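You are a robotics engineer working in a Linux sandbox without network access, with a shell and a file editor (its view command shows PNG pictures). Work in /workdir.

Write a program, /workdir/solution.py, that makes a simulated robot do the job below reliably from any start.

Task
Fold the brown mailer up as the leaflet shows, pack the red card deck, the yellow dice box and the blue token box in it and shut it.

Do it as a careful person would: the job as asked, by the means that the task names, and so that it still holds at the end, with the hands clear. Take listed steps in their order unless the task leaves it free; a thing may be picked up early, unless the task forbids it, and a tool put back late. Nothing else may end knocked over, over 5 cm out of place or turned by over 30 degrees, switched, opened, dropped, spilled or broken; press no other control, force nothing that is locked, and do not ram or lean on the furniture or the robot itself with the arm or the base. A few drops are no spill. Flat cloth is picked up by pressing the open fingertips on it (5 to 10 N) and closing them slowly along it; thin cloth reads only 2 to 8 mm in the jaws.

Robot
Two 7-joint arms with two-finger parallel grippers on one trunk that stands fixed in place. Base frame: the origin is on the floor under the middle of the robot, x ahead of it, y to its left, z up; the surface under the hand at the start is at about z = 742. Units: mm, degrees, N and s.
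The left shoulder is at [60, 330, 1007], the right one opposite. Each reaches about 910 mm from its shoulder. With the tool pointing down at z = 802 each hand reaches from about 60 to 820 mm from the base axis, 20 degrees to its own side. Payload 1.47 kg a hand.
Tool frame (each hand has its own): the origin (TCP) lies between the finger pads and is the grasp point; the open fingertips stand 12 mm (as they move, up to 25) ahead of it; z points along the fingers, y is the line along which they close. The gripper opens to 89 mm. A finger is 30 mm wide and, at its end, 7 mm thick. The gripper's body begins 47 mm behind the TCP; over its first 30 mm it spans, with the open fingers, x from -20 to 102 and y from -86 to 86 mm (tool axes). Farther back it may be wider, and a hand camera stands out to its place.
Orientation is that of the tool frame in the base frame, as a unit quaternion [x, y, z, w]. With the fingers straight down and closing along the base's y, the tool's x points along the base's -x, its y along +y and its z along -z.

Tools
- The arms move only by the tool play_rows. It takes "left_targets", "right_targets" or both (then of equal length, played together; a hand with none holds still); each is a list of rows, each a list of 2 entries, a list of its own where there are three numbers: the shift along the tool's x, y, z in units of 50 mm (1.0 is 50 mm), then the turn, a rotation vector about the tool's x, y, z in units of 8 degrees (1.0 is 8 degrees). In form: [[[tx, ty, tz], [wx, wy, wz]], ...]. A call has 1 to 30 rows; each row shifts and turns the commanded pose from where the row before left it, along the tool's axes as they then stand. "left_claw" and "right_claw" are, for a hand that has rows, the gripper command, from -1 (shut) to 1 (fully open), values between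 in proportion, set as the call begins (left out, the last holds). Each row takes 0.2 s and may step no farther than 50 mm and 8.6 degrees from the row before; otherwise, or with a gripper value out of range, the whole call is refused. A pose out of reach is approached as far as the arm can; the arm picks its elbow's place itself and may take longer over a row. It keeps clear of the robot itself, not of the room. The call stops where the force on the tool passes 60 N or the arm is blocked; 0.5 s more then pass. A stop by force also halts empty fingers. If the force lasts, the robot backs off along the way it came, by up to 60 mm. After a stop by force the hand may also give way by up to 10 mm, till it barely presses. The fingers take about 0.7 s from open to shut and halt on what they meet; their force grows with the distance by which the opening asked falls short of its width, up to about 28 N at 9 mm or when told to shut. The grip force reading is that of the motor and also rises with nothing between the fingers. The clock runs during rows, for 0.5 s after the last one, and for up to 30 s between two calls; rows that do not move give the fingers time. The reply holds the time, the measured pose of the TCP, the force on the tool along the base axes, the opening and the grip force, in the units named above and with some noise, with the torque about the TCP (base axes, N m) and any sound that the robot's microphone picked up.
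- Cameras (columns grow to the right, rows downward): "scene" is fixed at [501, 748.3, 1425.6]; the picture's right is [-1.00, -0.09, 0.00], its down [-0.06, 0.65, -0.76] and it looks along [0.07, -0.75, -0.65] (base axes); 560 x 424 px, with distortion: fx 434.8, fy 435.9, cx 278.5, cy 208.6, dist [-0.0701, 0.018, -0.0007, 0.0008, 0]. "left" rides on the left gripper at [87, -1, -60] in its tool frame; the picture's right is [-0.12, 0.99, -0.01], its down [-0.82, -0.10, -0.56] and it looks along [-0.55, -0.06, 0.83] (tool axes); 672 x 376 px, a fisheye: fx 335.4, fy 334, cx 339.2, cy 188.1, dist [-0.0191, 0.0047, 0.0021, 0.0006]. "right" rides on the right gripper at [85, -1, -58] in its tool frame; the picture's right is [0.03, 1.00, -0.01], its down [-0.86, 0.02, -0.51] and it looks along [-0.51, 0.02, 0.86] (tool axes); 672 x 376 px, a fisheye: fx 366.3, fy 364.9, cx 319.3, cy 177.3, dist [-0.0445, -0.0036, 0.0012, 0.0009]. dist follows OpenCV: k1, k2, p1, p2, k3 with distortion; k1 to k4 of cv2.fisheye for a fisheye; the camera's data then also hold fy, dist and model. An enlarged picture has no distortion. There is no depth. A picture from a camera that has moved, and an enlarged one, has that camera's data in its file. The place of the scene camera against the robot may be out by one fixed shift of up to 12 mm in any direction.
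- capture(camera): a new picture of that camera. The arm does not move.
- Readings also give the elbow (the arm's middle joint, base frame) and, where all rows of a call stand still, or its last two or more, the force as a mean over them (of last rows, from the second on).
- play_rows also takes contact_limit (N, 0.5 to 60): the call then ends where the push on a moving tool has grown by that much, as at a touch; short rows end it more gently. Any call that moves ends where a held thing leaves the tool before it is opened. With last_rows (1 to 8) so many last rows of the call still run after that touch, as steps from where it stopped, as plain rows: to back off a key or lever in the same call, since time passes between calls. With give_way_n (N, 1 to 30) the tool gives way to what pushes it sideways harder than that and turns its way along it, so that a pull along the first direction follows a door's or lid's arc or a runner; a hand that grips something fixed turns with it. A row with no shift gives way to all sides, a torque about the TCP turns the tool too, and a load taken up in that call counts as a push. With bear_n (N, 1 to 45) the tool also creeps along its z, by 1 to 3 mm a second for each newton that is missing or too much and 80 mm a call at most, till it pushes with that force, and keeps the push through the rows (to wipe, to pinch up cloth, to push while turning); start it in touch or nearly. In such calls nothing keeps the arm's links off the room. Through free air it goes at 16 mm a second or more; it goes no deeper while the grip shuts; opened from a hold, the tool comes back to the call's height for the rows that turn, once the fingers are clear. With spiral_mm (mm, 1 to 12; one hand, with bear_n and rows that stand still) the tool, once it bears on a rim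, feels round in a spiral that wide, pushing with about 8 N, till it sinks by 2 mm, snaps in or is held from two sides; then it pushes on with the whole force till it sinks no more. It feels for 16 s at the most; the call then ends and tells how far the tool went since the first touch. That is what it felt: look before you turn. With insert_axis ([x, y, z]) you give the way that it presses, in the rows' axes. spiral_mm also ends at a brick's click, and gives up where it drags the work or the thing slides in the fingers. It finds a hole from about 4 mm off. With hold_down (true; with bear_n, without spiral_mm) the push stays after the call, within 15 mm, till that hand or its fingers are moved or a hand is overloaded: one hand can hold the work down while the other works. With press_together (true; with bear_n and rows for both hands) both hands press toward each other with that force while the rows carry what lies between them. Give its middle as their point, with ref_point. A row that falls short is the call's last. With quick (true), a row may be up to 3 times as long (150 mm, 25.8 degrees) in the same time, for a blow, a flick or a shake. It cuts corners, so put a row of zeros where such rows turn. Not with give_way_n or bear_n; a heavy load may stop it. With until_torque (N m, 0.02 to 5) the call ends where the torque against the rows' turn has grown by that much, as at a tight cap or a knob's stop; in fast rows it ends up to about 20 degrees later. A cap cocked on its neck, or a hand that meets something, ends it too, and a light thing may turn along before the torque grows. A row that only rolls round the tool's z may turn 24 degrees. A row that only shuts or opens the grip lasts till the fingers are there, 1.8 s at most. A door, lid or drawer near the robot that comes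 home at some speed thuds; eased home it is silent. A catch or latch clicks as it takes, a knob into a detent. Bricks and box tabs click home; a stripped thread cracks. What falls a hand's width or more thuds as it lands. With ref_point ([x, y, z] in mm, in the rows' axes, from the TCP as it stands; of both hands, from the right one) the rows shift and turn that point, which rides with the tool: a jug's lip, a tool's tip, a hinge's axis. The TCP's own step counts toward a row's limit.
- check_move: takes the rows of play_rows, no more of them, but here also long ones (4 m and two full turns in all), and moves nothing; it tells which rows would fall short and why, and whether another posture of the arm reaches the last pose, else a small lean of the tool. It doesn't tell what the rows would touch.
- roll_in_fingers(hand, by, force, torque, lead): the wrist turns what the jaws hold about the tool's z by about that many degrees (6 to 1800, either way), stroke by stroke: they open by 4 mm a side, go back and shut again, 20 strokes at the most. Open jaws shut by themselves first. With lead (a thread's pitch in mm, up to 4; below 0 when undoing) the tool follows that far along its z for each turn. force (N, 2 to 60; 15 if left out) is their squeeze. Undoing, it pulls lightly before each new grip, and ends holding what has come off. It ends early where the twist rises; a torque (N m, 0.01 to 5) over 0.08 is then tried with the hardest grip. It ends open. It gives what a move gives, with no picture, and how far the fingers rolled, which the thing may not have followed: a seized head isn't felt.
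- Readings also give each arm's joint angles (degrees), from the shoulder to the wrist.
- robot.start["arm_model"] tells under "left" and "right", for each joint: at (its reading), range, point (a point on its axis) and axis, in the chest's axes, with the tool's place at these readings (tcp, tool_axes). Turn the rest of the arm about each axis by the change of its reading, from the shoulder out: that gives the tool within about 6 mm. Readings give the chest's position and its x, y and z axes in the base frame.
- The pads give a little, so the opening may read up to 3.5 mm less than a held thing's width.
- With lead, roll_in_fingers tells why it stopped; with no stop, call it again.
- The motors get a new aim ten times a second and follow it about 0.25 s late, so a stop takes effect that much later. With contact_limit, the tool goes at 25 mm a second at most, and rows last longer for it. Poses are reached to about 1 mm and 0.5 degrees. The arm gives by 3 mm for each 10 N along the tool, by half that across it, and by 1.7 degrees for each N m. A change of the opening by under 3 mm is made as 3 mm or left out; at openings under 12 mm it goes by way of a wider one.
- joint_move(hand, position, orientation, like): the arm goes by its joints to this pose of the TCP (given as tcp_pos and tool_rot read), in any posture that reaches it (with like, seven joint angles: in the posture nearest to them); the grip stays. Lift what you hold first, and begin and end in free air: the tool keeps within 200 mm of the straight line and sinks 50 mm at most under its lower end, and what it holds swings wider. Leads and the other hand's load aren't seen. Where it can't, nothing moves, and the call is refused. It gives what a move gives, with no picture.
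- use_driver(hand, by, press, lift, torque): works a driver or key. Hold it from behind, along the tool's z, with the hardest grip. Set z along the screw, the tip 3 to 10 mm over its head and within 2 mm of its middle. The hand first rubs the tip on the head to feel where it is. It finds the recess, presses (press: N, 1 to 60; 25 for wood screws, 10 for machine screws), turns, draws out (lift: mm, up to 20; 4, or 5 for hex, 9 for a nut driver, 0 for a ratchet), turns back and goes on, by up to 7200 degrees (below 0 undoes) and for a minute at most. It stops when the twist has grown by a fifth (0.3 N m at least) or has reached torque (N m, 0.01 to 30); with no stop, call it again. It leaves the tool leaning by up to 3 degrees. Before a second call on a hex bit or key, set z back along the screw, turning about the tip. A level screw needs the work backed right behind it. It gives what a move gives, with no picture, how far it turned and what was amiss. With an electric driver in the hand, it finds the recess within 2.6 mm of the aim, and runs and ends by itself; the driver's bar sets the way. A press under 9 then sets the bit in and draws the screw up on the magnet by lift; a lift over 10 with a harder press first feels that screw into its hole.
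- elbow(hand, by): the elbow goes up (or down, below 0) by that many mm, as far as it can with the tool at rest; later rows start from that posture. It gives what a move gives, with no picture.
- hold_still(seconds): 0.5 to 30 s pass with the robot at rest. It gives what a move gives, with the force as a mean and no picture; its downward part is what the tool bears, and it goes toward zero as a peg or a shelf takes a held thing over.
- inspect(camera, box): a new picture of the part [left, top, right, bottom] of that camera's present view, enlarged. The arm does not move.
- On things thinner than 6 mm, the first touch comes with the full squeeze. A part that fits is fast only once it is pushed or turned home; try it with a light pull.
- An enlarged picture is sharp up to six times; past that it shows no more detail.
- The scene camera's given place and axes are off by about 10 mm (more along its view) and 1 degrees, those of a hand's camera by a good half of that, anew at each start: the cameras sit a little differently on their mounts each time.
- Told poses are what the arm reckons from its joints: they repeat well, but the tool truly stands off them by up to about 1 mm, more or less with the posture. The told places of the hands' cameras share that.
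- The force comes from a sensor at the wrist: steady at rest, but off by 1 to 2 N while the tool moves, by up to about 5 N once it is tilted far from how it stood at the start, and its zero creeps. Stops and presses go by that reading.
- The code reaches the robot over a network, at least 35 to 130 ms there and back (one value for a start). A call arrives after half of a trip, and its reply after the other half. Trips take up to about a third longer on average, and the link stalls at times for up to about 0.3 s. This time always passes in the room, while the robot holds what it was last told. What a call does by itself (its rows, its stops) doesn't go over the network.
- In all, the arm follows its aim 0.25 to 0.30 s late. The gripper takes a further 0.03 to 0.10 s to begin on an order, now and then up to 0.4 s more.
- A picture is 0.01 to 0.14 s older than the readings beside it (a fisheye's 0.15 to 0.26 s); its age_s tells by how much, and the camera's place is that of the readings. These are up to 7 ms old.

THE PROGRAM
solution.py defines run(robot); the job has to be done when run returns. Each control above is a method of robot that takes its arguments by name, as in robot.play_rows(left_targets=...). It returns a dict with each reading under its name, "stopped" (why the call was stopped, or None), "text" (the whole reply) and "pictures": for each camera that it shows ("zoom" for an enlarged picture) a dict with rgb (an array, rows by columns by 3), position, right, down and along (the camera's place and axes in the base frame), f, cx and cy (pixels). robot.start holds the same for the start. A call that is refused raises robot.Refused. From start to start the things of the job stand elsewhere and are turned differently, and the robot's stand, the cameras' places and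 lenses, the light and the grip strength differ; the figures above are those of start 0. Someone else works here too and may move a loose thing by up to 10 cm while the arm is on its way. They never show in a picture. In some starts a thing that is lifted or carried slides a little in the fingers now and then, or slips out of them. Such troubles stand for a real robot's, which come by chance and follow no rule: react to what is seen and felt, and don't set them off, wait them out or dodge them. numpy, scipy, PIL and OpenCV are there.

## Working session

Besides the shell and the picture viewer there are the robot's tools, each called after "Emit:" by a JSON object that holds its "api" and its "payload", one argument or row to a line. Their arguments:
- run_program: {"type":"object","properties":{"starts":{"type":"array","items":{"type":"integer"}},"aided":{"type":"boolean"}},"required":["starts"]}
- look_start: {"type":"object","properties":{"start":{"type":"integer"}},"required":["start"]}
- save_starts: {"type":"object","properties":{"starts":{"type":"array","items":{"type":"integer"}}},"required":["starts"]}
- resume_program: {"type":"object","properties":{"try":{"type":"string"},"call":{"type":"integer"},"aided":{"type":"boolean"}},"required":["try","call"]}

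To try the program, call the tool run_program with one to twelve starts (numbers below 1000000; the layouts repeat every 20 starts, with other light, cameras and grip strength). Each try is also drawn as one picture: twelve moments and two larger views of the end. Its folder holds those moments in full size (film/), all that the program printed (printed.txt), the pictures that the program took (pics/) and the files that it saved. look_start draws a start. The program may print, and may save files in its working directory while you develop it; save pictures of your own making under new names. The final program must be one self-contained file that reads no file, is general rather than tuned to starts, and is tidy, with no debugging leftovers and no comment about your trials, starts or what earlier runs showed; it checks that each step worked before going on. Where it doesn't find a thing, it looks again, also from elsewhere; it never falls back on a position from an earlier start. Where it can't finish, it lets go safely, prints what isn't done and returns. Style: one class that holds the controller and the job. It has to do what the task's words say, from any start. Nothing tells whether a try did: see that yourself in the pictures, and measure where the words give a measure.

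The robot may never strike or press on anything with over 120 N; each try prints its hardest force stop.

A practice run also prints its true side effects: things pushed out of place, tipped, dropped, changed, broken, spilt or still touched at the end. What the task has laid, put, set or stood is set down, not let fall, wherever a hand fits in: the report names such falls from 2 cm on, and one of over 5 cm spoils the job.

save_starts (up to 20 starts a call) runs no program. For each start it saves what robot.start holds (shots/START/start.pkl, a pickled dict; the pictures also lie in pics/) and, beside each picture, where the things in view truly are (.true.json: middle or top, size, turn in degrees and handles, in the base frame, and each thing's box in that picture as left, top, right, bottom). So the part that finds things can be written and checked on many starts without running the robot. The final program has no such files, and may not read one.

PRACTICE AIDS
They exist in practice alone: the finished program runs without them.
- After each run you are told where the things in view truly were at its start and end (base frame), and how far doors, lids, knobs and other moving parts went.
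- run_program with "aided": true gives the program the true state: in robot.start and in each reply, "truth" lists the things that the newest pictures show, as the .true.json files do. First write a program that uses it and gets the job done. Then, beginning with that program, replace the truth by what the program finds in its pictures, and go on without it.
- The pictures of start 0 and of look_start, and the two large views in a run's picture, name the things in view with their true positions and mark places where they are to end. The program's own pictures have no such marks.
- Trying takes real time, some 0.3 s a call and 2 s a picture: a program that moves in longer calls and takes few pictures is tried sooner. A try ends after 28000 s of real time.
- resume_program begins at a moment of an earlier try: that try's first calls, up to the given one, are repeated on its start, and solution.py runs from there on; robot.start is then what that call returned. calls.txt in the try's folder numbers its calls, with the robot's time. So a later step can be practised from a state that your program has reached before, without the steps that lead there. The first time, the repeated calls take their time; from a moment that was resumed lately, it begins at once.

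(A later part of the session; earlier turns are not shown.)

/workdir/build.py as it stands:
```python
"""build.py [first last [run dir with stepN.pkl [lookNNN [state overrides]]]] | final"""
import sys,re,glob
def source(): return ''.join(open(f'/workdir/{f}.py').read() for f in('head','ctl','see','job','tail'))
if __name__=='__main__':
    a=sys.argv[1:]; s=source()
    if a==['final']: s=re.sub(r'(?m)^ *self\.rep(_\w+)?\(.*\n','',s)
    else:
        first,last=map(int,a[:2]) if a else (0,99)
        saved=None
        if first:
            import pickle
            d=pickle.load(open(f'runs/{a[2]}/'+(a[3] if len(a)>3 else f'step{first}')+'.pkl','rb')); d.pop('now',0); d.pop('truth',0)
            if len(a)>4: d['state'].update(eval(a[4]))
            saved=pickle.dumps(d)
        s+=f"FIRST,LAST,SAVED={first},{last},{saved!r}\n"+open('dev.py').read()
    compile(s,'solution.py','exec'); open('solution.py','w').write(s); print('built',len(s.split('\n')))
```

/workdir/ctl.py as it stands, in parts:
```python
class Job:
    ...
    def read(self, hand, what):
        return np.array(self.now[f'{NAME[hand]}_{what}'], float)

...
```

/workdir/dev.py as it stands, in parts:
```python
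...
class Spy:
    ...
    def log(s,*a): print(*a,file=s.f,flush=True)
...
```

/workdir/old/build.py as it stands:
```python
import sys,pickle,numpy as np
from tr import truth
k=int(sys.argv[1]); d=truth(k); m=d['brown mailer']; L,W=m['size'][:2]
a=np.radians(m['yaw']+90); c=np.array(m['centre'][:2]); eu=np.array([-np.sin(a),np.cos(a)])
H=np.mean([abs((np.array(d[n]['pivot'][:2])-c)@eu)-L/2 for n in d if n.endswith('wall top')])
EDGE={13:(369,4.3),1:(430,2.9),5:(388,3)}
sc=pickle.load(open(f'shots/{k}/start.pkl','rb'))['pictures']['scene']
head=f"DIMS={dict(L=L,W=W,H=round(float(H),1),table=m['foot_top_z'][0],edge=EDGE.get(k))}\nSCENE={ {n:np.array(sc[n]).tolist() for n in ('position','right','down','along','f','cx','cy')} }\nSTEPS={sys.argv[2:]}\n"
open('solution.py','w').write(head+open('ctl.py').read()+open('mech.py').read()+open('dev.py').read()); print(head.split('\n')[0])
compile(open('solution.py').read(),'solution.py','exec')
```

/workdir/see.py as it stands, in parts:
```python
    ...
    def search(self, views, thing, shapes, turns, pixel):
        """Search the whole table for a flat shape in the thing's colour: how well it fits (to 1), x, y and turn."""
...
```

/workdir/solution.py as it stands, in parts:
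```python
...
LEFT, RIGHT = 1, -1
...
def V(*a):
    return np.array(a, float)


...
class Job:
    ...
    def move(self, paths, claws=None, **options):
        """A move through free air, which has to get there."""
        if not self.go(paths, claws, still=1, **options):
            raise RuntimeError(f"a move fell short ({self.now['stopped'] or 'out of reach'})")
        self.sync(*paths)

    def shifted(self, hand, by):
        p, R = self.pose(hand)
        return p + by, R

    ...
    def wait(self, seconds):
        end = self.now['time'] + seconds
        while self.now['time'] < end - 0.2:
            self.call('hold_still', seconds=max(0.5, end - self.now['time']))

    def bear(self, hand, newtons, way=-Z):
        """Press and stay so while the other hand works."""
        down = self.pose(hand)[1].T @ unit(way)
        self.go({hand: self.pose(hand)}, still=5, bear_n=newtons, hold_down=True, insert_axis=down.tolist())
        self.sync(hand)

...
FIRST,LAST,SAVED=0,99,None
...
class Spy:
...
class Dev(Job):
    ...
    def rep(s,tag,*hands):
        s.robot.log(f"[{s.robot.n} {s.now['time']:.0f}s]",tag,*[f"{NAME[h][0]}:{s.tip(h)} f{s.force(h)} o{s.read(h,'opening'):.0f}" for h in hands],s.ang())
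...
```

```bash
cd /workdir && python3 sm.py 058 200
```

```text
##### runs/058_start10
5 [208 349s] squared r:[ 56.7 -122.6 128.9] f[ 1.6 -0.1 -0.5] o3 LBE=83 RBE=85 RLW=-5 ROW=39 M=[-0.9 -1.8 1.3] -1 t0
13 [492 742s] 87 l:[-33.8 60. 88.9] f[-0.2 -0.7 -0.7] o56 r:[ -5.1 -97. 72.6] f[-3.3 -0.8 21.1] o0 LIW=93 LLW=95 LWT=87 L=88 RIW=87 RLW=95 RWT=93 TF=92 M=[0.8 0. 1.3] 1 t0
13 [512 773s] 87 l:[-33.8 60.6 89.5] f[-0.4 -0.4 -0.8] o56 r:[ -4.4 -97.8 72.3] f[-2.4 -0.8 21.5] o0 LIW=93 LLW=95 LWT=87 L=88 RIW=87 RLW=95 RWT=93 TF=91 M=[0.4 0. 1.3] -0 t0
13  raise RuntimeError('the lid does not stay shut')
13 RuntimeError: the lid does not stay shut
13 [522 789s] RETRY l:[-73.3 215. 320.1] f[-0.7 -0.1 -0.5] o0 r:[ -82.3 -205.7 320.1] f[0.4 0.4 0.3] o0 LIW=93 LLW=95 LWT=87 L=88 RIW=87 RLW=95 RWT=93 TF=91 M=[ 0.4 -1.3 1.3] -0 t0
13 [536 805s] 87 l:[-33.6 59.4 89. ] f[-0.3 -0.4 -0.5] o56 r:[ -4.7 -97.4 72.2] f[-3.4 -0.9 21.9] o0 LIW=93 LLW=95 LWT=87 L=88 RIW=87 RLW=95 RWT=93 TF=91 M=[ 0.2 -0.2 1.3] -0 t0
13 [556 837s] 87 l:[-34.1 60. 89.2] f[-0.4 -0.5 -0.5] o56 r:[ -4.4 -97.5 72.1] f[-2.9 0.3 21.5] o0 LLW=95 LWT=87 L=88 RIW=87 RLW=95 RWT=93 TF=91 M=[ 0.6 -0.9 1.3] -0 t0
13 [576 868s] 87 l:[-34.6 60.6 89. ] f[-0.2 -0.4 -0.4] o56 r:[ -5.4 -97. 72.5] f[-2.3 -1. 21.6] o0 LLW=95 LWT=87 L=88 RIW=87 RLW=95 RWT=93 TF=91 M=[ 0.3 -0.1 1.3] -0 t0
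13  raise RuntimeError('the lid does not stay shut')
13 RuntimeError: the lid does not stay shut
13 [586 884s] RETRY l:[-73.3 213.5 320.5] f[-0.4 0.1 -0.3] o0 r:[ -82.8 -206.6 319.9] f[0.5 0.6 0.7] o0 LIW=93 LLW=95 LWT=87 L=88 RIW=87 RLW=95 RWT=93 TF=91 M=[-0.5 -1.3 1.3] -0 t0
13 [600 900s] 87 l:[-33.8 59.2 89. ] f[-0.4 -0.5 -0.6] o56 r:[ -5.6 -96.9 72.5] f[-2.3 -0.9 21.6] o0 LIW=93 LLW=95 LWT=87 L=88 RIW=87 RLW=95 RWT=93 TF=91 M=[ 0.4 -0.1 1.3] -0 t0
13 [620 930s] 87 l:[-34.3 60.3 88. ] f[-0.6 -0.4 -0.3] o56 r:[ -5.3 -97.6 72.5] f[-2.2 -0.7 21.7] o0 LLW=95 LWT=87 L=88 RIW=87 RLW=95 RWT=93 TF=91 M=[ 0.2 -0.7 1.3] -0 t0
13 [640 961s] 87 l:[-34.1 59.1 88.6] f[-0.4 -0.4 -0.1] o56 r:[ -4.8 -97.5 72.5] f[-2.6 -1.1 21.7] o0 LIW=93 LLW=95 LWT=87 L=89 RIW=87 RLW=95 RWT=93 TF=91 M=[ 0.1 -0.6 1.3] -0 t0
13  raise RuntimeError('the lid does not stay shut')
13 RuntimeError: the lid does not stay shut
13 [650 977s] RETRY l:[-74. 213.5 320. ] f[-0.4 0. -0.1] o0 r:[ -82.4 -206.4 320.2] f[0.6 0.9 0.2] o0 LIW=93 LLW=95 LWT=87 L=89 RIW=87 RLW=95 RWT=93 TF=91 M=[ 0.4 -1.3 1.3] -0 t0
13 [664 993s] 87 l:[-33.5 60.7 89.4] f[-0.1 -0.5 -0.1] o55 r:[ -4.4 -97. 72.4] f[-2.4 -0.6 21.6] o0 LLW=95 LWT=87 L=89 RIW=87 RLW=95 RWT=93 TF=91 M=[-0.1 -0.1 1.3] -0 t0
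13 [684 1024s] 87 l:[-33.4 59.7 89.2] f[-0. -0.3 0.1] o56 r:[ -5.1 -97.9 72.5] f[-3.1 -1.4 20.9] o0 LIW=93 LLW=95 LWT=87 L=89 RIW=87 RLW=95 RWT=93 TF=91 M=[0.5 0.1 1.3] -0 t0
13 [704 1054s] 87 l:[-34.6 59.4 89.4] f[-0.2 -0.4 -0.2] o56 r:[ -3.9 -97.5 72.2] f[-3.6 -1. 21.8] o0 LIW=93 LLW=95 LWT=87 L=89 RIW=87 RLW=95 RWT=93 TF=91 M=[ 0.2 -0.1 1.3] -0 t0
13  raise RuntimeError('the lid does not stay shut')
13 RuntimeError: the lid does not stay shut
13 [714 1071s] RETRY l:[-74.8 213.2 319.7] f[-0.3 0. 0.1] o0 r:[ -82. -206.9 319.6] f[0.4 0.2 0.4] o0 LIW=93 LLW=95 LWT=87 L=89 RIW=87 RLW=95 RWT=93 TF=91 M=[ 0.1 -1.2 1.3] 0 t0
13 [714 1071s] TROUBLE the lid does not stay shut l:[-74.8 213.2 319.7] f[-0.3 0. 0.1] o0 r:[ -82. -206.9 319.6] f[0.4 0.2 0.4] o0 LIW=93 LLW=95 LWT=87 L=89 RIW=87 RLW=95 RWT=93 TF=91 M=[ 0.1 -1.2 1.3] 0
last [ -80.7 28.9 126.8 110.1 -22.7 88.3 -115.4] [-115.4 35.9 139.2 118.6 -22.6 90. -136.2] | slides 0 drags 1
##### runs/058_start11
1  raise RuntimeError('the blank could not be pushed to the edge of the table')
1 RuntimeError: the blank could not be pushed to the edge of the table
1 [123 178s] RETRY l:[-135.2 191.3 320. ] f[ 0.1 -0. 0.3] o0 r:[ -77.3 -224.8 320.2] f[0.3 0.2 0. ] o0 M=[0. 0.1 1.5] -0 t0
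5 [350 529s] b154 r:[ -4.9 -80.3 19.5] f[ 0.1 -0. 0.5] o38 BW=88 LBE=88 RIW=100 RWT=73 M=[ 0.6 -1.3 2.5] -0 t1
6 [417 622s] b154 l:[-5.5 80.4 19.6] f[-0.2 -0.2 0.1] o38 LIW=98 LWT=74 RIW=95 RWT=84 M=[0.2 0.9 2.5] -0 t0
last [620 896s] LOOK 1.00 [532.6 -17.4 0.4] err[-0.4 -0.4 -0.6] LWT=90(87) LLW=90(94) RWT=90(84) RIW=90(95) RLW=90(94) | slides 2 drags 7
##### runs/058_start14
13  # 486 ['stopped in row 20 (left hand): the force on the tool passed its limit at 88 N (the readings are from']
13 [490 717s] out l:[ -5.5 112.2 176.5] f[-1.1 -0.8 1.8] o20 LIW=105 LLW=75 LWT=70 L=10 RBE=88 RIW=80 RLW=98 ROW=54 RWT=37 TF=46 M=[-8.9 25.4 1.2] -1 t0
13  # 493 ['stopped in row 11 (left hand): the force on the tool passed its limit at 66 N (the readings are from']
13 [493 724s] 87 l:[ 6. 53.4 199.8] f[0.4 0.2 4.9] o55 r:[ -9.1 -87. 81.4] f[ 0.6 -0.5 -0.2] o0 BW=85 LLW=80 L=18 RBE=95 RIW=83 RLW=117 ROW=58 RWT=34 TF=52 M=[ -8.7 -20.6 1.2] 0 t0
13 [495 730s] pressed l:[ 5.9 52.8 198.6] f[-1.3 2. 14.8] o56 r:[ -9.6 -86.7 81.2] f[ 0.4 -0.4 0. ] o0 BW=86 LLW=80 L=18 RBE=95 RIW=80 RLW=117 ROW=58 RWT=37 TF=45 M=[ -8.7 -20.6 1.2] 0 t0
13 [497 737s] pressed l:[ 4.8 52.6 197.6] f[-3.5 4.7 25.1] o57 r:[ -9.8 -86.8 81.1] f[-0. -0.6 -0.4] o0 BW=86 LLW=80 L=20 RBE=97 RFE=93 RIW=82 RLW=118 ROW=59 RWT=35 TF=44 M=[ -7.7 -20.6 2.2] 0 t0
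13 [499 743s] pressed l:[ 4.5 52.2 196.8] f[-4.9 7.3 35.7] o58 r:[ -9.8 -86.8 81.4] f[ 0.3 -0.5 -0.5] o0 BW=86 LLW=81 L=21 RBE=99 RFE=95 RIW=85 RLW=119 ROW=59 RWT=32 TF=44 M=[ -7.7 -20.6 2.2] 0 t1
13  # 518 ['stopped in row 26 (left hand): the force on the tool passed its limit at 66 N (the readings are from']
13 [518 771s] 87 l:[ 8.7 53.7 154.2] f[1.4 0.5 5. ] o56 r:[ -0.8 -90.5 78.6] f[ 0.8 -0. 1.7] o0 LIW=76 LLW=80 LWT=42 L=16 RBE=100 RFE=103 RIW=93 RLW=102 ROW=57 RWT=25 TF=113 M=[-0.4 0.9 1.2] 1 t0
13 [533 800s] LOOK 0.56 [480.5 71.6 1.6] err[ 0.5 -0.4 -0.4] L=12(7) TF=64(68) LOW=90(53) LWT=90(48) LIW=90(69) LLW=90(76) ROW=90(56) RWT=90(37) RIW=90(80) RLW=93(95)
13 [537 805s] LOOK 0.55 [480.4 71.6 1.6] err[ 0.4 -0.4 -0.4] L=12(7) TF=64(68) LOW=90(53) LWT=90(48) LIW=90(69) LLW=90(76) RWT=90(37) RIW=90(80) RLW=92(95)
13  raise RuntimeError('the mailer is not to be seen')
13 RuntimeError: the mailer is not to be seen
13 [537 805s] RETRY l:[-66.6 211.2 320.1] f[ 0.3 0. -0.6] o0 r:[ -74.5 -208.6 319.9] f[0.1 0.3 0.4] o0 LIW=69 LLW=76 LOW=53 LWT=48 L=7 RIW=80 RLW=95 RWT=37 TF=68 M=[-0.4 1.9 1.2] 1 t0
13 [541 809s] LOOK 0.37 [480.4 86.9 1.3] err[ 0.4 14.9 -0.7] L=88(7) TF=90(68) LOW=90(53) LWT=90(48) LIW=90(69) LLW=90(76) RWT=90(37) RIW=90(80) RLW=90(95)
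13 [545 812s] LOOK 0.38 [480.3 88.1 1.3] err[ 0.3 16.1 -0.7] L=88(7) TF=90(68) LOW=90(53) LWT=90(48) LIW=90(69) LLW=90(76) RWT=90(37) RIW=90(80) RLW=90(95)
13 [545 812s] TROUBLE the mailer is not to be seen l:[-66.6 211.2 320.1] f[ 0.3 0. -0.6] o0 r:[ -74.5 -208.6 319.9] f[0.2 0.3 0.4] o0 LIW=69 LLW=76 LOW=53 LWT=48 L=7 RIW=80 RLW=95 RWT=37 TF=68 M=[-0.4 1.
last [-113.8 36. 138.2 120.6 -22.8 88.1 -134.7] [ -87.2 27.6 129.7 113.4 -20.8 85.5 -118.2] | slides 0 drags 3
##### runs/058_start16
1  # 41 ['stopped in row 9 (right hand): the force on the tool passed its limit at 60 N (the readings are from']
1  raise RuntimeError('the blank could not be pushed to the edge of the table')
1 RuntimeError: the blank could not be pushed to the edge of the table
1 [137 189s] RETRY l:[-72.3 216.3 320.1] f[-0.2 -0.4 0.1] o0 r:[ -62.6 -203.6 320.1] f[ 0.2 -0.7 0. ] o0 M=[-0.2 -0.4 2.1] 0 t0
1  raise RuntimeError('the blank could not be pushed to the edge of the table')
1 RuntimeError: the blank could not be pushed to the edge of the table
1 [221 291s] RETRY l:[-75.8 209.8 320.1] f[ 0.2 -0.2 0.1] o0 r:[ -42.9 -209.2 320.3] f[ 0.2 -0.3 -0.3] o0 M=[-0.1 -0.5 2.1] 0 t0
1  raise RuntimeError('the blank could not be pushed to the edge of the table')
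1 RuntimeError: the blank could not be pushed to the edge of the table
1 [305 392s] RETRY l:[-76.8 205.1 320.2] f[ 0.2 -0.4 0.5] o0 r:[ -26.5 -211.7 320.1] f[-0. -0.1 -0.1] o0 M=[ 0.2 -0.6 2.1] -0 t0
5 [542 768s] squared l:[ 61.3 114.8 141.7] f[ 1.3 -0.7 0.8] o3 LBE=84 LIW=8 LLW=-5 LOW=32 LWT=6 L=-2 M=[-0.3 0.2 2.1] 0 t1
5 [553 784s] astride l:[-5.4 73.6 52.4] f[ 1. -0.5 1.9] o74 BW=88 LIW=27 LWT=81 L=-8 M=[0.2 0.9 2.1] -0 t0
5 [557 788s] b154 l:[-5.3 83.4 21. ] f[-0.1 -0.9 2.3] o38 BW=88 LIW=55 LWT=98 M=[0.2 0.9 2.1] -0 t0
13 [786 1087s] LOOK 0.65 [491.9 -70.8 0.2] err[0.9 0.2 0.2] BW=90(83) L=-21(-10) TF=5 LIW=90(64) LLW=93 LBE=90(84) ROW=90(51) RWT=90(49) RIW=90(64) RLW=100(96)
13 [793 1095s] LOOK 0.61 [491.1 -70.2 -0.1] err[ 0.1 0.8 -0.1] L=-21 TF=5(1) LOW=90(50) LWT=90(51) LIW=90(64) LLW=95 ROW=90(51) RWT=90(49) RIW=90(64) RLW=99(96)
13 [800 1104s] LOOK 0.63 [490.6 -70. -0.5] err[-0.4 1. -0.5] BW=90(84) L=-21(-10) TF=6(1) LLW=95 ROW=90(50) RWT=90(55) RIW=90(63) RLW=99(96)
13  # 804 ['stopped in row 20 (left hand): the force on the tool passed its limit at 82 N (the readings are from']
13 [808 1128s] out l:[ -2.7 112.1 186.3] f[ 0.2 -0.7 0.1] o20 LIW=76 LLW=74 LWT=41 L=5 RIW=78 RLW=98 ROW=53 RWT=39 M=[-12.6 -0.1 1.1] 0 t0
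13  # 811 ['stopped in row 26 (left hand): the force on the tool passed its limit at 68 N (the readings are from']
13 [811 1137s] 87 l:[ -4.7 47.6 165.8] f[ 1.9 -1.2 4.9] o56 r:[ -9. -88.8 84.8] f[-0.6 -1. -0.1] o0 LIW=88 LLW=81 LWT=30 L=15 RBE=99 RFE=99 RIW=88 RLW=126 ROW=56 RWT=30 TF=44 M=[-11.4 -25.1 2.1] 3 t0
13 [813 1144s] pressed l:[ -5.8 46.4 163.7] f[-0.1 1. 14.6] o57 r:[ -9.1 -88.9 84.9] f[-0.5 -0.9 -0.1] o0 LIW=86 LLW=83 LWT=32 L=16 RBE=102 RFE=101 RIW=85 RLW=126 ROW=56 RWT=32 TF=44 M=[-11.4 -25.1 1.1] 
13 [815 1150s] pressed l:[ -7.6 44.3 160.9] f[-2.9 2. 24.5] o58 r:[ -9.2 -88.8 85. ] f[-0.5 -1. -0.1] o0 LIW=92 LLW=84 LWT=26 L=18 RBE=105 RFE=105 RIW=88 RLW=130 ROW=58 RWT=30 TF=44 M=[-11.4 -25.1 1.1] 3
13 [817 1157s] pressed l:[ -9.2 42.6 158.4] f[-4.8 2.6 35.7] o59 r:[ -9.3 -88.8 85.1] f[-0.6 -0.9 -0. ] o0 LIW=96 LLW=86 LWT=22 L=20 RBE=108 RFE=107 RIW=88 RLW=136 ROW=59 RWT=29 TF=44 M=[-11.4 -25.1 1.1]
13 [826 1167s] LOOK 0.69 [478.3 -88.6 3.7] err[-0.7 1.4 -0.3] L=10(6) TF=41(44) LOW=90(56) LWT=90(40) LIW=90(77) LLW=83 ROW=90(55) RWT=90(38) RIW=90(79) RLW=95(98)
13 [833 1178s] LOOK 0.55 [ 480.5 -124.2 3.5] err[ 1.5 -35.2 -0.5] L=10(6) TF=41(44) LLW=83 ROW=90(54) RWT=90(50) RIW=90(67) RLW=94
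13  raise RuntimeError('the mailer is not where it was to be held')
13 RuntimeError: the mailer is not where it was to be held
13 [833 1178s] RETRY l:[-53.9 268.1 320.3] f[ 0.3 -0.7 -0.1] o0 r:[ -4.8 -57.1 80.7] f[-6.7 -4.3 21.6] o0 BW=92 LLW=85 L=6 RIW=67 RLW=96 ROW=54 RWT=50 TF=44 M=[ 0.6 35.3 1.1] 1 t0
13 [849 1202s] LOOK 0.54 [ 480.8 -126.1 3.4] err[ 1.8 -37.1 -0.6] L=9(6) TF=42 LLW=82(85) ROW=90(52) RWT=90(50) RIW=90(67) RLW=93
13  raise RuntimeError('the mailer is not where it was to be held')
13 RuntimeError: the mailer is not where it was to be held
13 [849 1202s] RETRY l:[-58.2 216. 320.6] f[ 0.3 -0.1 -0. ] o0 r:[ -6.2 -56.1 80. ] f[-6.3 -3.6 21.4] o0 BW=92 LLW=85 L=6 RBE=88 RFE=88 RIW=67 RLW=95 ROW=52 RWT=50 TF=44 M=[ 0.4 37.2 1.1] 1 t0
13 [864 1223s] LOOK 0.55 [ 480.9 -127.3 3.5] err[ 1.9 -38.3 -0.5] L=9(6) TF=42 LLW=81(85) ROW=90(52) RWT=90(50) RIW=90(67) RLW=93 RFE=90(87)
13  raise RuntimeError('the mailer is not where it was to be held')
13 RuntimeError: the mailer is not where it was to be held
13 [864 1223s] RETRY l:[-57.6 217.4 320.6] f[ 0.1 -0.4 0.4] o0 r:[ -5.8 -54.1 80.4] f[-6.5 -4. 20.9] o0 BW=92 LLW=85 L=6 RBE=88 RFE=87 RIW=67 RLW=94 ROW=52 RWT=50 TF=44 M=[ 0.5 38.4 1.1] 0 t0
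13 [879 1245s] LOOK 0.51 [ 481. -128. 3.5] err[ 2. -39. -0.5] L=9(6) TF=41 LLW=81(85) ROW=90(51) RWT=90(50) RIW=90(68) RFE=90(87)
13  raise RuntimeError('the mailer is not where it was to be held')
13 RuntimeError: the mailer is not where it was to be held
13 [879 1245s] RETRY l:[-57.8 218.1 320.4] f[ 0.1 -0.3 0.1] o0 r:[ -4.9 -53.3 80.2] f[-6.6 -3.8 21.1] o0 BW=92 LLW=85 L=6 RBE=88 RFE=87 RIW=68 RLW=93 ROW=51 RWT=50 TF=44 M=[ 0.4 39.1 1.1] 1 t0
13 [882 1254s] TROUBLE the mailer is not where it was to be held l:[-57.3 218. 320.4] f[ 0.2 -0.5 0.1] o0 r:[ -5.3 -107.7 272.7] f[-0.6 -0.9 0. ] o0 LIW=76 LLW=85 LWT=40 L=6 RBE=88 RFE=87 RIW=68 RLW=93 R
last [ -66.8 27.9 118.2 107.9 -24.4 86.6 -109.9] [-104.7 24.2 99.6 122.2 29.3 71.4 -18.3] | slides 2 drags 18
##### runs/058_start18
1  # 76 ['stopped (left hand): the force on the tool passed its limit at 60 N (the readings are from after the']
last [487 716s] LOOK 0.99 [525.8 106.6 0.8] err[-1.2 0.6 -1.2] LWT=90(87) LIW=90(93) LLW=90(95) RLW=90(95) | slides 1 drags 1
##### runs/058_start19
8 [354 541s] grasp r:[ 5. -491. 2.3] f[-0.4 -0.6 0.2] o56 L=-2 M=[ 0.3 -1. 1.3] 0 t0
last [518 784s] LOOK 1.00 [516.6 -72.6 -1. ] err[-0.4 0.4 -0. ] LLW=90(95) RWT=90(87) RLW=90(94) | slides 2 drags 1
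##### runs/058_start2
last [504 760s] LOOK 1.00 [512.4 63.8 0.2] err[-1.6 -0.2 0.2] LWT=90(87) LIW=90(93) LLW=90(94) RWT=90(86) RIW=90(93) RLW=90(95) | slides 0 drags 3
##### runs/058_start9
0 [29 47s] LOOK 0.65 [495.4 -46.1 29.1] err[-0.6 -0.1 0.1]
3 [192 276s] LOOK 0.69 [489.4 -81.1 -0.1] err[-0.6 -0.1 -0.1] LFE=-43 LBE=-40 RFE=-43 RBE=-39
5 [259 408s] LOOK 0.83 [495.1 25.1 1.4] err[6.1 1.1 1.4] FW=84(90) BW=93(90) LLW=-4(0) LBE=90(86) ROW=28 RFE=88(92) RBE=88(85)
5 [288 451s] squared r:[ 58.4 -113.8 137.9] f[1.1 0.7 0.6] o3 LBE=86 L=-2 RBE=88 RIW=60 RLW=-5 ROW=50 RWT=54 M=[-0.8 -0.1 1.4] -0 t0
5 [297 461s] astride r:[ -4.5 -72.5 51.6] f[ 0.1 -0.4 0.4] o74 LBE=86 RFE=92 RIW=63 ROW=84 RWT=52 M=[-0.8 -2.9 1.4] 1 t0
5 [301 466s] b154 r:[ -5.4 -82.7 20.5] f[ 0.5 -1.7 1.9] o37 LBE=86 RFE=92 RIW=80 RWT=73 M=[-0.8 -2.9 1.4] 0 t0
6 [332 500s] LOOK 0.69 [ 489.5 -116.2 0.6] err[-0.5 -0.2 0.6] LBE=91(86)
last [573 832s] LOOK 1.00 [487.2 -47.7 0.7] err[-0.8 0.3 -0.3] LWT=90(86) LIW=90(93) LLW=90(96) RLW=90(95) | slides 1 drags 2
```

```bash
cd /workdir && ./lg 058_start14 5 7 | cut -c1-200 | grep -v "squared\|left \|down\| 85 "; echo; ./lg 058_start14 12 99 | cut -c1-230 | head -22
```

```text
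== 5 rolling the right side wall after call 217
[234 376s] LOOK 0.93 [490. 161. -0.2] err[-1. 0. -0.2] L=-5 ROW=43 RIW=-1(1) RFE=88(91)
[239 388s] astride r:[-4.9 -73.3 52.5] f[-0.1 0.4 1.3] o72 LBE=86 L=-7 RIW=11 RWT=96 M=[-0. -0. 1.2] 0 t0
[243 392s] b154 r:[-4.4 -82.4 21.6] f[-0. 0.7 2. ] o38 LBE=86 RIW=55 RWT=98 M=[1. 1. 1.2] 0 t0
[244 394s] o22 -8 r:[-4.9 -89.3 25.6] f[0.4 2.8 -2.8] o24 LBE=86 RIW=74 M=[-0. -2. 3.2] 0 t1
[245 396s] o0 -3 r:[-4.7 -92. 27.5] f[-0.2 4.5 -1.4] o20 LBE=86 RIW=87 RWT=82 M=[1. -4. 4.2] 0 t2
[246 398s] o0 6 r:[-5.7 -98.9 28.3] f[-0.6 8.8 -0.9] o11 LBE=86 RIW=109 RWT=69 M=[-0. -6. 4.2] -1 t2
[249 402s] off r:[-4.7 -95.4 97.2] f[0.2 0.4 0.1] o30 LBE=86 L=-7 RIW=110 RWT=69 M=[1. -0. 2.2] 0 t0
[253 408s] seated r:[-1.6 -90.5 77.1] f[-3.6 -3.9 15.6] o0 LBE=86 L=-7 RIW=110 RWT=69 M=[1. 1. 1.2] 0 t0
[259 412s] LOOK 0.99 [490.9 161.2 0.1] err[0.9 0.2 0.1] L=-7 RWT=90(69) RIW=90(109) RFE=86(90) RBE=86
[267 421s] LOOK 0.96 [490.9 160.8 -0. ] err[0.9 -0.2 -0. ] L=-9 LFE=87 RWT=90(69) RIW=90(109)
[270 427s] pinched r:[-54. -42.9 51. ] f[-0.1 -0.3 0.1] o3 LBE=86 L=-7 RIW=109 RWT=69 M=[0.1 0.2 1.2] 0 t0
[275 430s] LOOK 0.97 [489.5 21.5 0.1] err[-0.5 -0.5 0.1] L=-10(-8) LFE=87(90) RWT=90(69) RIW=90(109)
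[292 458s] LOOK 0.96 [487.4 21.7 0. ] err[-0.6 -0.3 0. ] L=-8 LOW=38 LWT=3 LFE=87(90) RWT=90(69) RIW=90(108)
[296 468s] astride l:[-5. 73.1 51.5] f[0.7 0.3 1.2] o72 LIW=20 LWT=88 RIW=108 RWT=69 M=[0.6 0.3 2.2] -0 t1
[300 472s] b154 l:[-5. 82.2 21.1] f[0.4 -1.2 0.9] o38 LIW=54 LWT=98 RIW=108 RWT=70 M=[0.6 0.3 2.2] -0 t1
[301 474s] o22 -8 l:[-4.8 88.9 25.2] f[0.7 -2. -2.8] o24 LIW=73 LWT=92 RIW=108 RWT=70 M=[0.6 2.3 4.2] -0 t1
[302 475s] o0 -3 l:[-4.7 92.1 26.7] f[-0.4 -5.1 -1.4] o20 LIW=86 LWT=82 RIW=108 RWT=70 M=[0.6 3.3 4.2] -0 t2
[303 477s] o0 6 l:[-5.6 96.9 27.8] f[-0.9 -10.1 0.4] o17 LIW=97 LWT=75 RIW=107 RWT=70 M=[0.6 7.3 5.2] 1 t2
[304 479s] o0 11 l:[-6.5 100.8 27.6] f[-1.4 -12.7 0.2] o11 LIW=110 LWT=69 RIW=107 RWT=70 M=[-0.4 7.3 5.2] 1 t1
[307 482s] off l:[-4.7 94.9 95.7] f[0. 0. -0.4] o30 LIW=110 LWT=69 RIW=107 RWT=70 M=[0.6 1.3 3.2] -0 t1
[311 489s] seated l:[-0.8 90.6 76.6] f[-4.9 2.8 14.8] o0 LIW=110 LWT=69 RIW=107 RWT=70 M=[1.6 -0.7 2.2] -0 t0
[317 493s] LOOK 0.93 [488.9 20.7 0.6] err[0.9 -1.3 0.6] L=-7 LIW=90(110) LFE=85(90) LBE=85 RWT=90(70) RIW=90(107)

== 12 folding the left wing after call 432
[440 641s] LOOK 0.96 [489.8 160.6 0.1] err[-0.2 -1.4 0.1] L=-8 LWT=90(70) LIW=90(108) RWT=90(70) RIW=90(105) RLW=93
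[443 647s] pinched r:[-54.2 -10.3 51.2] f[0.1 -0.3 0.8] o3 LIW=108 LWT=70 L=-10 RIW=105 RLW=95 RWT=70 M=[-0.8 1.4 1.2] -0 t0
[448 651s] LOOK 0.96 [489.7 21. 0.5] err[-0.3 -1. 0.5] L=-11 LWT=90(70) LIW=90(108) RWT=90(70) RIW=90(105) RLW=94
[451 660s] b115 l:[52.7 69.7 127.1] f[0.6 2.6 -0.6] o54 LIW=108 LLW=126 LWT=70 L=-5 RBE=88 RIW=63 RLW=95 M=[0.3 0. 3.2] -1 t1
[455 668s] b162 l:[58. 51.3 126.5] f[0.1 2.5 -0.1] o16 LIW=107 LLW=161 LWT=70 L=-10 RIW=63 M=[0.3 0. 2.2] -1 t0
[463 676s] LOOK 0.99 [489.5 20.8 0.3] err[-0.5 -1.2 0.3] L=-12 LWT=90(70) LIW=90(107) LLW=94 ROW=90(51) RIW=90(63) RLW=94 RBE=90(86)
== 13 shutting the lid after call 463
[468 679s] LOOK 0.97 [490.6 90.4 -0.1] err[0.6 -0.6 -0.1] BW=90(87) L=-15 TF=4 LWT=90(70) LIW=90(107) LLW=93 ROW=90(51) RIW=90(63) RLW=95 RBE=90(84)
[475 686s] LOOK 0.84 [491.1 90.4 -0.2] err[1.1 -0.6 -0.2] L=-14(-10) TF=3 LWT=90(70) LIW=90(106) LLW=96 ROW=90(51) RWT=90(52) RIW=90(63) RLW=96
[478 693s] steady r:[-5.5 -90.3 77.7] f[-3.6 -5. 14.5] o0 BW=87 LLW=94 L=-10 RIW=58 RLW=95 ROW=51 RWT=60 M=[-1.1 0.6 1.2] 0 t0
[482 694s] LOOK 0.78 [490.8 90.6 -0.2] err[0.8 -0.4 -0.2] BW=90(87) L=-14(-10) TF=3 LLW=95 ROW=90(51) RWT=90(60) RIW=90(58) RLW=96
[485 703s] pinched l:[84. 66.6 197. ] f[-0.6 -0.3 -0.4] o3 BW=87 LLW=94 L=-10 RBE=92 RIW=58 RLW=95 ROW=51 RWT=60 M=[-0.8 0.4 1.2] 0 t0
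 # 486 ['stopped in row 20 (left hand): the force on the tool passed its limit at 88 N (the readings are from']
[487 712s] creased l:[-20.4 67.3 173.6] f[-1.8 -0.1 3.5] o4 r:[-9.2 -85.6 82.6] f[-0.1 -0.1 3.3] o0 LIW=106 LLW=95 LWT=70 L=20 RBE=124 RFE=131 RIW=93 RLW=117 ROW=58 RWT=25 TF=81 M=[-3.8 2.4 6.2] 2 t5
[490 717s] out l:[-5.5 112.2 176.5] f[-1.1 -0.8 1.8] o20 LIW=105 LLW=75 LWT=70 L=10 RBE=88 RIW=80 RLW=98 ROW=54 RWT=37 TF=46 M=[-8.9 25.4 1.2] -1 t0
 # 493 ['stopped in row 11 (left hand): the force on the tool passed its limit at 66 N (the readings are from']
[493 724s] 87 l:[6. 53.4 199.8] f[0.4 0.2 4.9] o55 r:[-9.1 -87. 81.4] f[0.6 -0.5 -0.2] o0 BW=85 LLW=80 L=18 RBE=95 RIW=83 RLW=117 ROW=58 RWT=34 TF=52 M=[-8.7 -20.6 1.2] 0 t0
[495 730s] pressed l:[5.9 52.8 198.6] f[-1.3 2. 14.8] o56 r:[-9.6 -86.7 81.2] f[0.4 -0.4 0. ] o0 BW=86 LLW=80 L=18 RBE=95 RIW=80 RLW=117 ROW=58 RWT=37 TF=45 M=[-8.7 -20.6 1.2] 0 t0
[497 737s] pressed l:[4.8 52.6 197.6] f[-3.5 4.7 25.1] o57 r:[-9.8 -86.8 81.1] f[-0. -0.6 -0.4] o0 BW=86 LLW=80 L=20 RBE=97 RFE=93 RIW=82 RLW=118 ROW=59 RWT=35 TF=44 M=[-7.7 -20.6 2.2] 0 t0
[499 743s] pressed l:[4.5 52.2 196.8] f[-4.9 7.3 35.7] o58 r:[-9.8 -86.8 81.4] f[0.3 -0.5 -0.5] o0 BW=86 LLW=81 L=21 RBE=99 RFE=95 RIW=85 RLW=119 ROW=59 RWT=32 TF=44 M=[-7.7 -20.6 2.2] 0 t1
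[508 753s] LOOK 0.87 [481.5 70. 1.4] err[0.5 -1. 0.4] L=6 TF=42 LWT=90(71) LLW=82 ROW=90(55) RWT=90(37) RIW=90(79) RLW=97 RBE=90(87)
```

```bash
cd /workdir && ./lg 058_start16 1 2 | cut -c1-170 | head -24; echo; ./lg 058_start16 12 99 | cut -c1-200 | head -16;  echo; ./lg 058_start10 13 99 | grep LOOK | cut -c1-200 | head -7
```

```text
== 1 raising the front wall after call 29
[33 50s] LOOK 0.98 [499. -125.3 1.1] err[0. 0.7 0.1]
[34] items 0.00 red err[-0.1 0.7 -1.4 -1.7 -2. ] yel err[-0.2 1. -0.1 -1. -1.1] blu err[0.2 1.2 -1. -2. -2. ]
[34 50s] slide yellow dice box to [620. -475. 734.9] M=[-0.1 -0.7 1.1] -0 t0
[38] items 1.00 yel err[0. 0.4 0.3 -0.5 -0.7]
[40 60s] on item r:[25.4 -395.4 15.3] f[-2.3 0.2 5.4] o0 M=[-0.1 -0.7 1.1] -0 t0
 # 41 ['stopped in row 9 (right hand): the force on the tool passed its limit at 60 N (the readings are from']
[41 62s] slid r:[99.3 -362.2 15.7] f[0.6 -0.2 0.6] o0 M=[-0.1 -0.7 1.1] -0 t0
[47 68s] LOOK 0.98 [499.1 -125.4 1.1] err[0.1 0.6 0.1]
[48] items 0.00 red err[0.3 0.7 -1.5 -1.5 -2.3] yel err[0.4 0.7 -0.1 -1.3 -2.7] blu err[0.2 1. -1.2 -1.9 -1.5]
[48 68s] slide red card deck to [690. 140. 734.9] M=[-0.1 -0.6 1.1] -0 t0
[52] items 1.00 red err[-0.5 0.1 -0.7 -0.4 -0.3]
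[54 77s] on item l:[169.7 246.3 16.5] f[-1.8 0.6 5.2] o0 M=[-0.1 -0.6 1.1] -0 t0
[55 79s] slid l:[195.6 259.8 16.6] f[-2.3 -1.1 7.5] o0 M=[-0.1 -0.6 1.1] -0 t0
[61 84s] LOOK 0.98 [499.1 -125.4 1.1] err[0.1 0.6 0.1]
[62] items 0.00 red err[-0. 1. -0.8 -2.7 -1.4] yel err[0.3 0.7 -0.1 -1.3 -2.6] blu err[0.2 0.9 -1. -1.9 -1.7]
[68 91s] LOOK 0.97 [499.3 -125.1 1.1] err[0.3 0.9 0.1]
[69 94s] landed l:[72.9 172. 2.2] f[-0.1 -0.4 0.2] o0 r:[73.2 -172.4 1.2] f[0.1 -0.5 -0.8] o0 M=[-0.3 -0.8 1.1] -0 t0
[70 97s] dragged l:[53.3 150.3 3. ] f[1.5 1.5 3.9] o0 r:[-15.6 -175.3 3.1] f[2.9 -0.6 3.8] o0 M=[-7.4 -4.7 2.1] -0 t0
[77 105s] LOOK 0.99 [491.9 -129.9 1.4] err[-0.1 0.1 0.4]
[83 113s] LOOK 0.98 [492.2 -129.7 1.4] err[0.2 0.3 0.4] RBE=3(0)
[84 115s] landed l:[73.6 172.1 1.2] f[-0.3 0. 0.4] o0 r:[72.3 -172.3 1. ] f[0.2 -0.8 -0.9] o0 M=[-0.2 -0.3 2.1] -0 t0
[85 118s] dragged l:[61.7 153.8 2.9] f[1.6 1.3 4.2] o0 r:[-10.4 -171.7 3.2] f[2.3 -0.7 2.5] o0 M=[-7.3 -4.1 2.1] -0 t0
[92 126s] LOOK 0.99 [484.7 -133.5 0.8] err[-0.3 0.5 -0.2]

== 12 folding the left wing after call 750
[758 1048s] LOOK 0.98 [489.5 -30.1 -0.3] err[0.5 0.9 -0.3] L=-9 LWT=90(70) LIW=90(106) RWT=90(69) RIW=90(108) RLW=95
[761 1053s] pinched r:[-59.1 -9.9 52.5] f[-0.8 -0.2 -0.6] o3 LIW=106 LWT=70 RIW=108 RLW=96 RWT=69 M=[-0.5 -0.9 1.1] 0 t0
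[766 1058s] LOOK 0.98 [490.2 -195.5 0.1] err[0.2 0.5 0.1] L=-10 LWT=90(70) LIW=90(105) RWT=90(69) RIW=90(108) RLW=97
[769 1066s] b115 l:[58. 71.3 132.4] f[0.7 2.3 -0.3] o54 LIW=105 LLW=124 LWT=70 L=-5 RIW=108 RWT=69 M=[0.8 -1.5 3.1] -1 t1
[773 1075s] b162 l:[62.7 51.3 131.4] f[-0.1 1.4 0.3] o16 LIW=104 LLW=161 LWT=71 L=-12 RIW=107 RWT=70 M=[0.8 -1.5 1.1] -1 t0
[781 1082s] LOOK 0.83 [490.2 -196. -0.3] err[-0.8 0. -0.3] L=-10 LIW=90(64) LLW=94 RWT=90(70) RIW=90(107) RLW=97
== 13 shutting the lid after call 781
[786 1087s] LOOK 0.65 [491.9 -70.8 0.2] err[0.9 0.2 0.2] BW=90(83) L=-21(-10) TF=5 LIW=90(64) LLW=93 LBE=90(84) ROW=90(51) RWT=90(49) RIW=90(64) RLW=100(96)
[793 1095s] LOOK 0.61 [491.1 -70.2 -0.1] err[0.1 0.8 -0.1] L=-21 TF=5(1) LOW=90(50) LWT=90(51) LIW=90(64) LLW=95 ROW=90(51) RWT=90(49) RIW=90(64) RLW=99(96)
[796 1103s] steady r:[-4.2 -92.9 80.6] f[-4.9 -2.5 16.5] o0 BW=84 LLW=94 L=-10 RBE=92 RIW=63 RLW=96 ROW=50 RWT=55 M=[-0.1 -0.8 1.1] 0 t0
[800 1104s] LOOK 0.63 [490.6 -70. -0.5] err[-0.4 1. -0.5] BW=90(84) L=-21(-10) TF=6(1) LLW=95 ROW=90(50) RWT=90(55) RIW=90(63) RLW=99(96)
[803 1113s] pinched l:[105.8 67.6 202.5] f[-1. -0.9 0.2] o3 BW=85 LLW=94 L=-14 RBE=95 RIW=61 RLW=96 ROW=50 RWT=57 TF=3 M=[0.4 -1. 2.1] 0 t0
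 # 804 ['stopped in row 20 (left hand): the force on the tool passed its limit at 82 N (the readings are from']
[805 1122s] creased l:[-18.8 68.8 192.4] f[-1.7 -0.6 5.2] o4 r:[-9.8 -88. 86.8] f[-3. -1.5 5.8] o0 LIW=94 LLW=114 LWT=24 L=19 RBE=117 RFE=125 RLW=113 ROW=55 RWT=28 TF=79 M=[-5.6 3. 8.1] 4 t7
[808 1128s] out l:[-2.7 112.1 186.3] f[0.2 -0.7 0.1] o20 LIW=76 LLW=74 LWT=41 L=5 RIW=78 RLW=98 ROW=53 RWT=39 M=[-12.6 -0.1 1.1] 0 t0

[446 660s] LOOK 0.97 [489.3 -54.3 0. ] err[1.3 0.7 0. ] LWT=90(87) LLW=94 RWT=90(93) RIW=90(87) RLW=96
[453 667s] LOOK 1.00 [489.4 -53.7 0.4] err[0.4 1.3 0.4] LWT=90(87) LIW=90(93) LLW=96 RWT=90(93) RIW=90(87) RLW=96
[460 676s] LOOK 0.98 [488.8 -54.3 0.6] err[-0.2 0.7 -0.4] LWT=90(87) LLW=95 RWT=90(93) RIW=90(87) RLW=95
[482 727s] LOOK 1.00 [487.1 -57.8 1.2] err[0.1 1.2 0.2] L=81(88) LWT=90(87) LIW=90(93) LLW=90(95) RWT=90(93) RIW=90(87) RLW=90(95)
[489 736s] LOOK 0.99 [487.2 -58. 1.5] err[0.2 1. 0.5] TF=87(92) LWT=90(87) LIW=90(93) LLW=90(95) RWT=90(93) RIW=90(87) RLW=90(95)
[502 758s] LOOK 1.00 [487.4 -60.7 1.3] err[-0.6 1.3 0.3] L=81(88) LWT=90(87) LIW=90(93) LLW=90(95) RWT=90(93) RIW=90(87) RLW=90(95)
[509 766s] LOOK 0.99 [487.6 -61. 1.5] err[-0.4 -0. 0.5] TF=87(91) LWT=90(87) LIW=90(93) LLW=90(95) RWT=90(93) RIW=90(87) RLW=90(95)
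```

```bash
cd /workdir && cat > t61.py <<'EOF'
import glob,re,pickle
for d in sorted(glob.glob('runs/05[5678]*')):
    try: L=open(d+'/log.txt').read().split('\n')
    except: continue
    H=[l for l in L if l.startswith('dims')]
    if not H: continue
    H=float(re.findall(r'[\d.]+',H[0])[2]); out=[]; step=0
    for l in L:
        if l.startswith('=='): step=int(l.split()[1])
        if l.startswith('   #') and 'heard' in l: out.append(f"<{step}:{l.split()[1]} {re.search(r'heard: (.*?)[\x27\x22]',l)[1]}>")
        m=re.match(r'\[(\d+) \d+s\] (seated|off) \w:\[(.*?)\] f\[(.*?)\]',l)
        if m:
            s=l.split()[3][0].upper(); w=re.search(s+r'WT=(\d+)',l)
            out.append(f"{m[2][0]}{m[1]}:WT{w[1] if w else 90}"+(f" z{float(m[3].split()[2])-H:.1f} |" if m[2]=='seated' else ''))
    print(d[5:],H,*out)
EOF
python3 t61.py
```

```text
055_start4 68.7
055_start5 65.4
055_start6 68.2 o274:WT80 <5:277 click, click> s278:WT90 z1.6 | o331:WT78 <6:334 click, click> s335:WT88 z2.3 |
055_start7 64.2
056_start15 65.1 o281:WT77 <5:284 click, click> s285:WT90 z1.6 | o340:WT78 <6:343 click, click> s344:WT90 z1.7 |
056_start4 68.7 o283:WT77 <5:286 click, click> s287:WT87 z2.0 | o341:WT78 <6:344 click, click> s345:WT88 z1.8 |
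056_start5 65.4 o238:WT78 <5:241 click, click> s242:WT90 z0.1 | o296:WT78 <6:299 click, click> s300:WT88 z2.0 |
056_start7 64.2 o278:WT79 <5:281 click, click> s282:WT86 z2.8 | o336:WT79 <6:339 click, click> s340:WT88 z2.2 |
057_start10 67.9 o219:WT79 <5:222 click, click> s223:WT90 z1.6 | o276:WT78 <6:279 click, click> s280:WT86 z1.9 |
057_start11 71.7
057_start12 68.6 o306:WT78 <5:309 click, click> s310:WT90 z1.9 | o364:WT78 <6:367 click, click> s368:WT90 z1.8 |
057_start8 75.7 o249:WT78 <5:252 click, click> s253:WT86 z2.3 | o306:WT78 <6:309 click, click> s310:WT87 z2.9 |
057_start9 74.7 o262:WT80 <5:265 click, click> s266:WT92 z0.1 | o319:WT78 <6:322 click, click> s323:WT90 z1.6 |
058_start10 68.0 o228:WT79 <5:231 click, click> s232:WT94 z1.2 | o285:WT78 <6:288 click, click> s289:WT87 z1.9 |
058_start11 71.7 o355:WT76 <5:358 click, click> s359:WT85 z2.2 | o423:WT75 <6:426 click, click> s427:WT88 z1.5 |
058_start14 72.9 o249:WT69 s253:WT69 z4.2 | o307:WT69 s311:WT69 z3.7 |
058_start16 74.9 o528:WT6 s532:WT6 z-12.8 | o565:WT69 s569:WT69 z4.0 | o625:WT69 s629:WT69 z3.6 |
058_start18 71.0 o233:WT79 <5:236 click, click> s237:WT88 z1.6 | o290:WT79 <6:293 click, click> s294:WT87 z2.1 |
058_start19 72.6 o246:WT78 <5:249 click, click> s250:WT90 z1.8 | o303:WT78 <6:306 click, click> s307:WT87 z1.9 |
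058_start2 66.0 o249:WT78 <5:252 click, click> s253:WT86 z1.8 | o307:WT77 <6:310 click, click> s311:WT88 z1.7 |
058_start9 74.7 o274:WT54 s278:WT54 z2.6 | o306:WT77 <5:309 click, click> s310:WT90 z0.9 | o364:WT78 <6:367 click, click> s368:WT86 z1.5 |
```

```bash
cd /workdir && ls runs/058_start14 | tr '\n' ' ' | cut -c1-900; python3 build.py 5 5 058_start14 look259 && cat >> solution.py <<'EOF'
def run(robot):
    s=Dev(Spy(robot)); s.__dict__.update(pickle.loads(SAVED)); s.scene['free']=np.zeros((424,560))
    for n in (20,25,30,36,44):
        s.bear(RIGHT,n); print({k:v for k,v in s.now.items() if not k.startswith(('left','right','chest','text','truth','pict'))}); s.wait(2); s.rep(f'seat{n}',RIGHT,LEFT)
    s.move({RIGHT: s.shifted(RIGHT, V(-30, -10, 70))}); s.rep('up',RIGHT)
    print(open('log.txt').read())
EOF
```

```text
calls.txt film film.png log.txt look029.pkl look033.pkl look040.pkl look049.pkl look055.pkl look064.pkl look070.pkl look079.pkl look086.pkl look100.pkl look104.pkl look110.pkl look118.pkl look130.pkl look140.pkl look154.pkl look159.pkl look167.pkl look184.pkl look192.pkl look200.pkl look217.pkl look234.pkl look259.pkl look267.pkl look275.pkl look292.pkl look317.pkl look322.pkl look329.pkl look333.pkl look346.pkl look358.pkl look371.pkl look383.pkl look396.pkl look409.pkl look417.pkl look432.pkl look440.pkl look448.pkl look463.pkl look468.pkl look475.pkl look482.pkl look508.pkl look515.pkl look533.pkl look537.pkl look541.pkl look545.pkl pics printed.txt solution.py step1.pkl step10.pkl step11.pkl step12.pkl step13.pkl step2.pkl step3.pkl step4.pkl step5.pkl step6.pkl step7.pkl step8.pkl step9.pkl 
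built 1577
```

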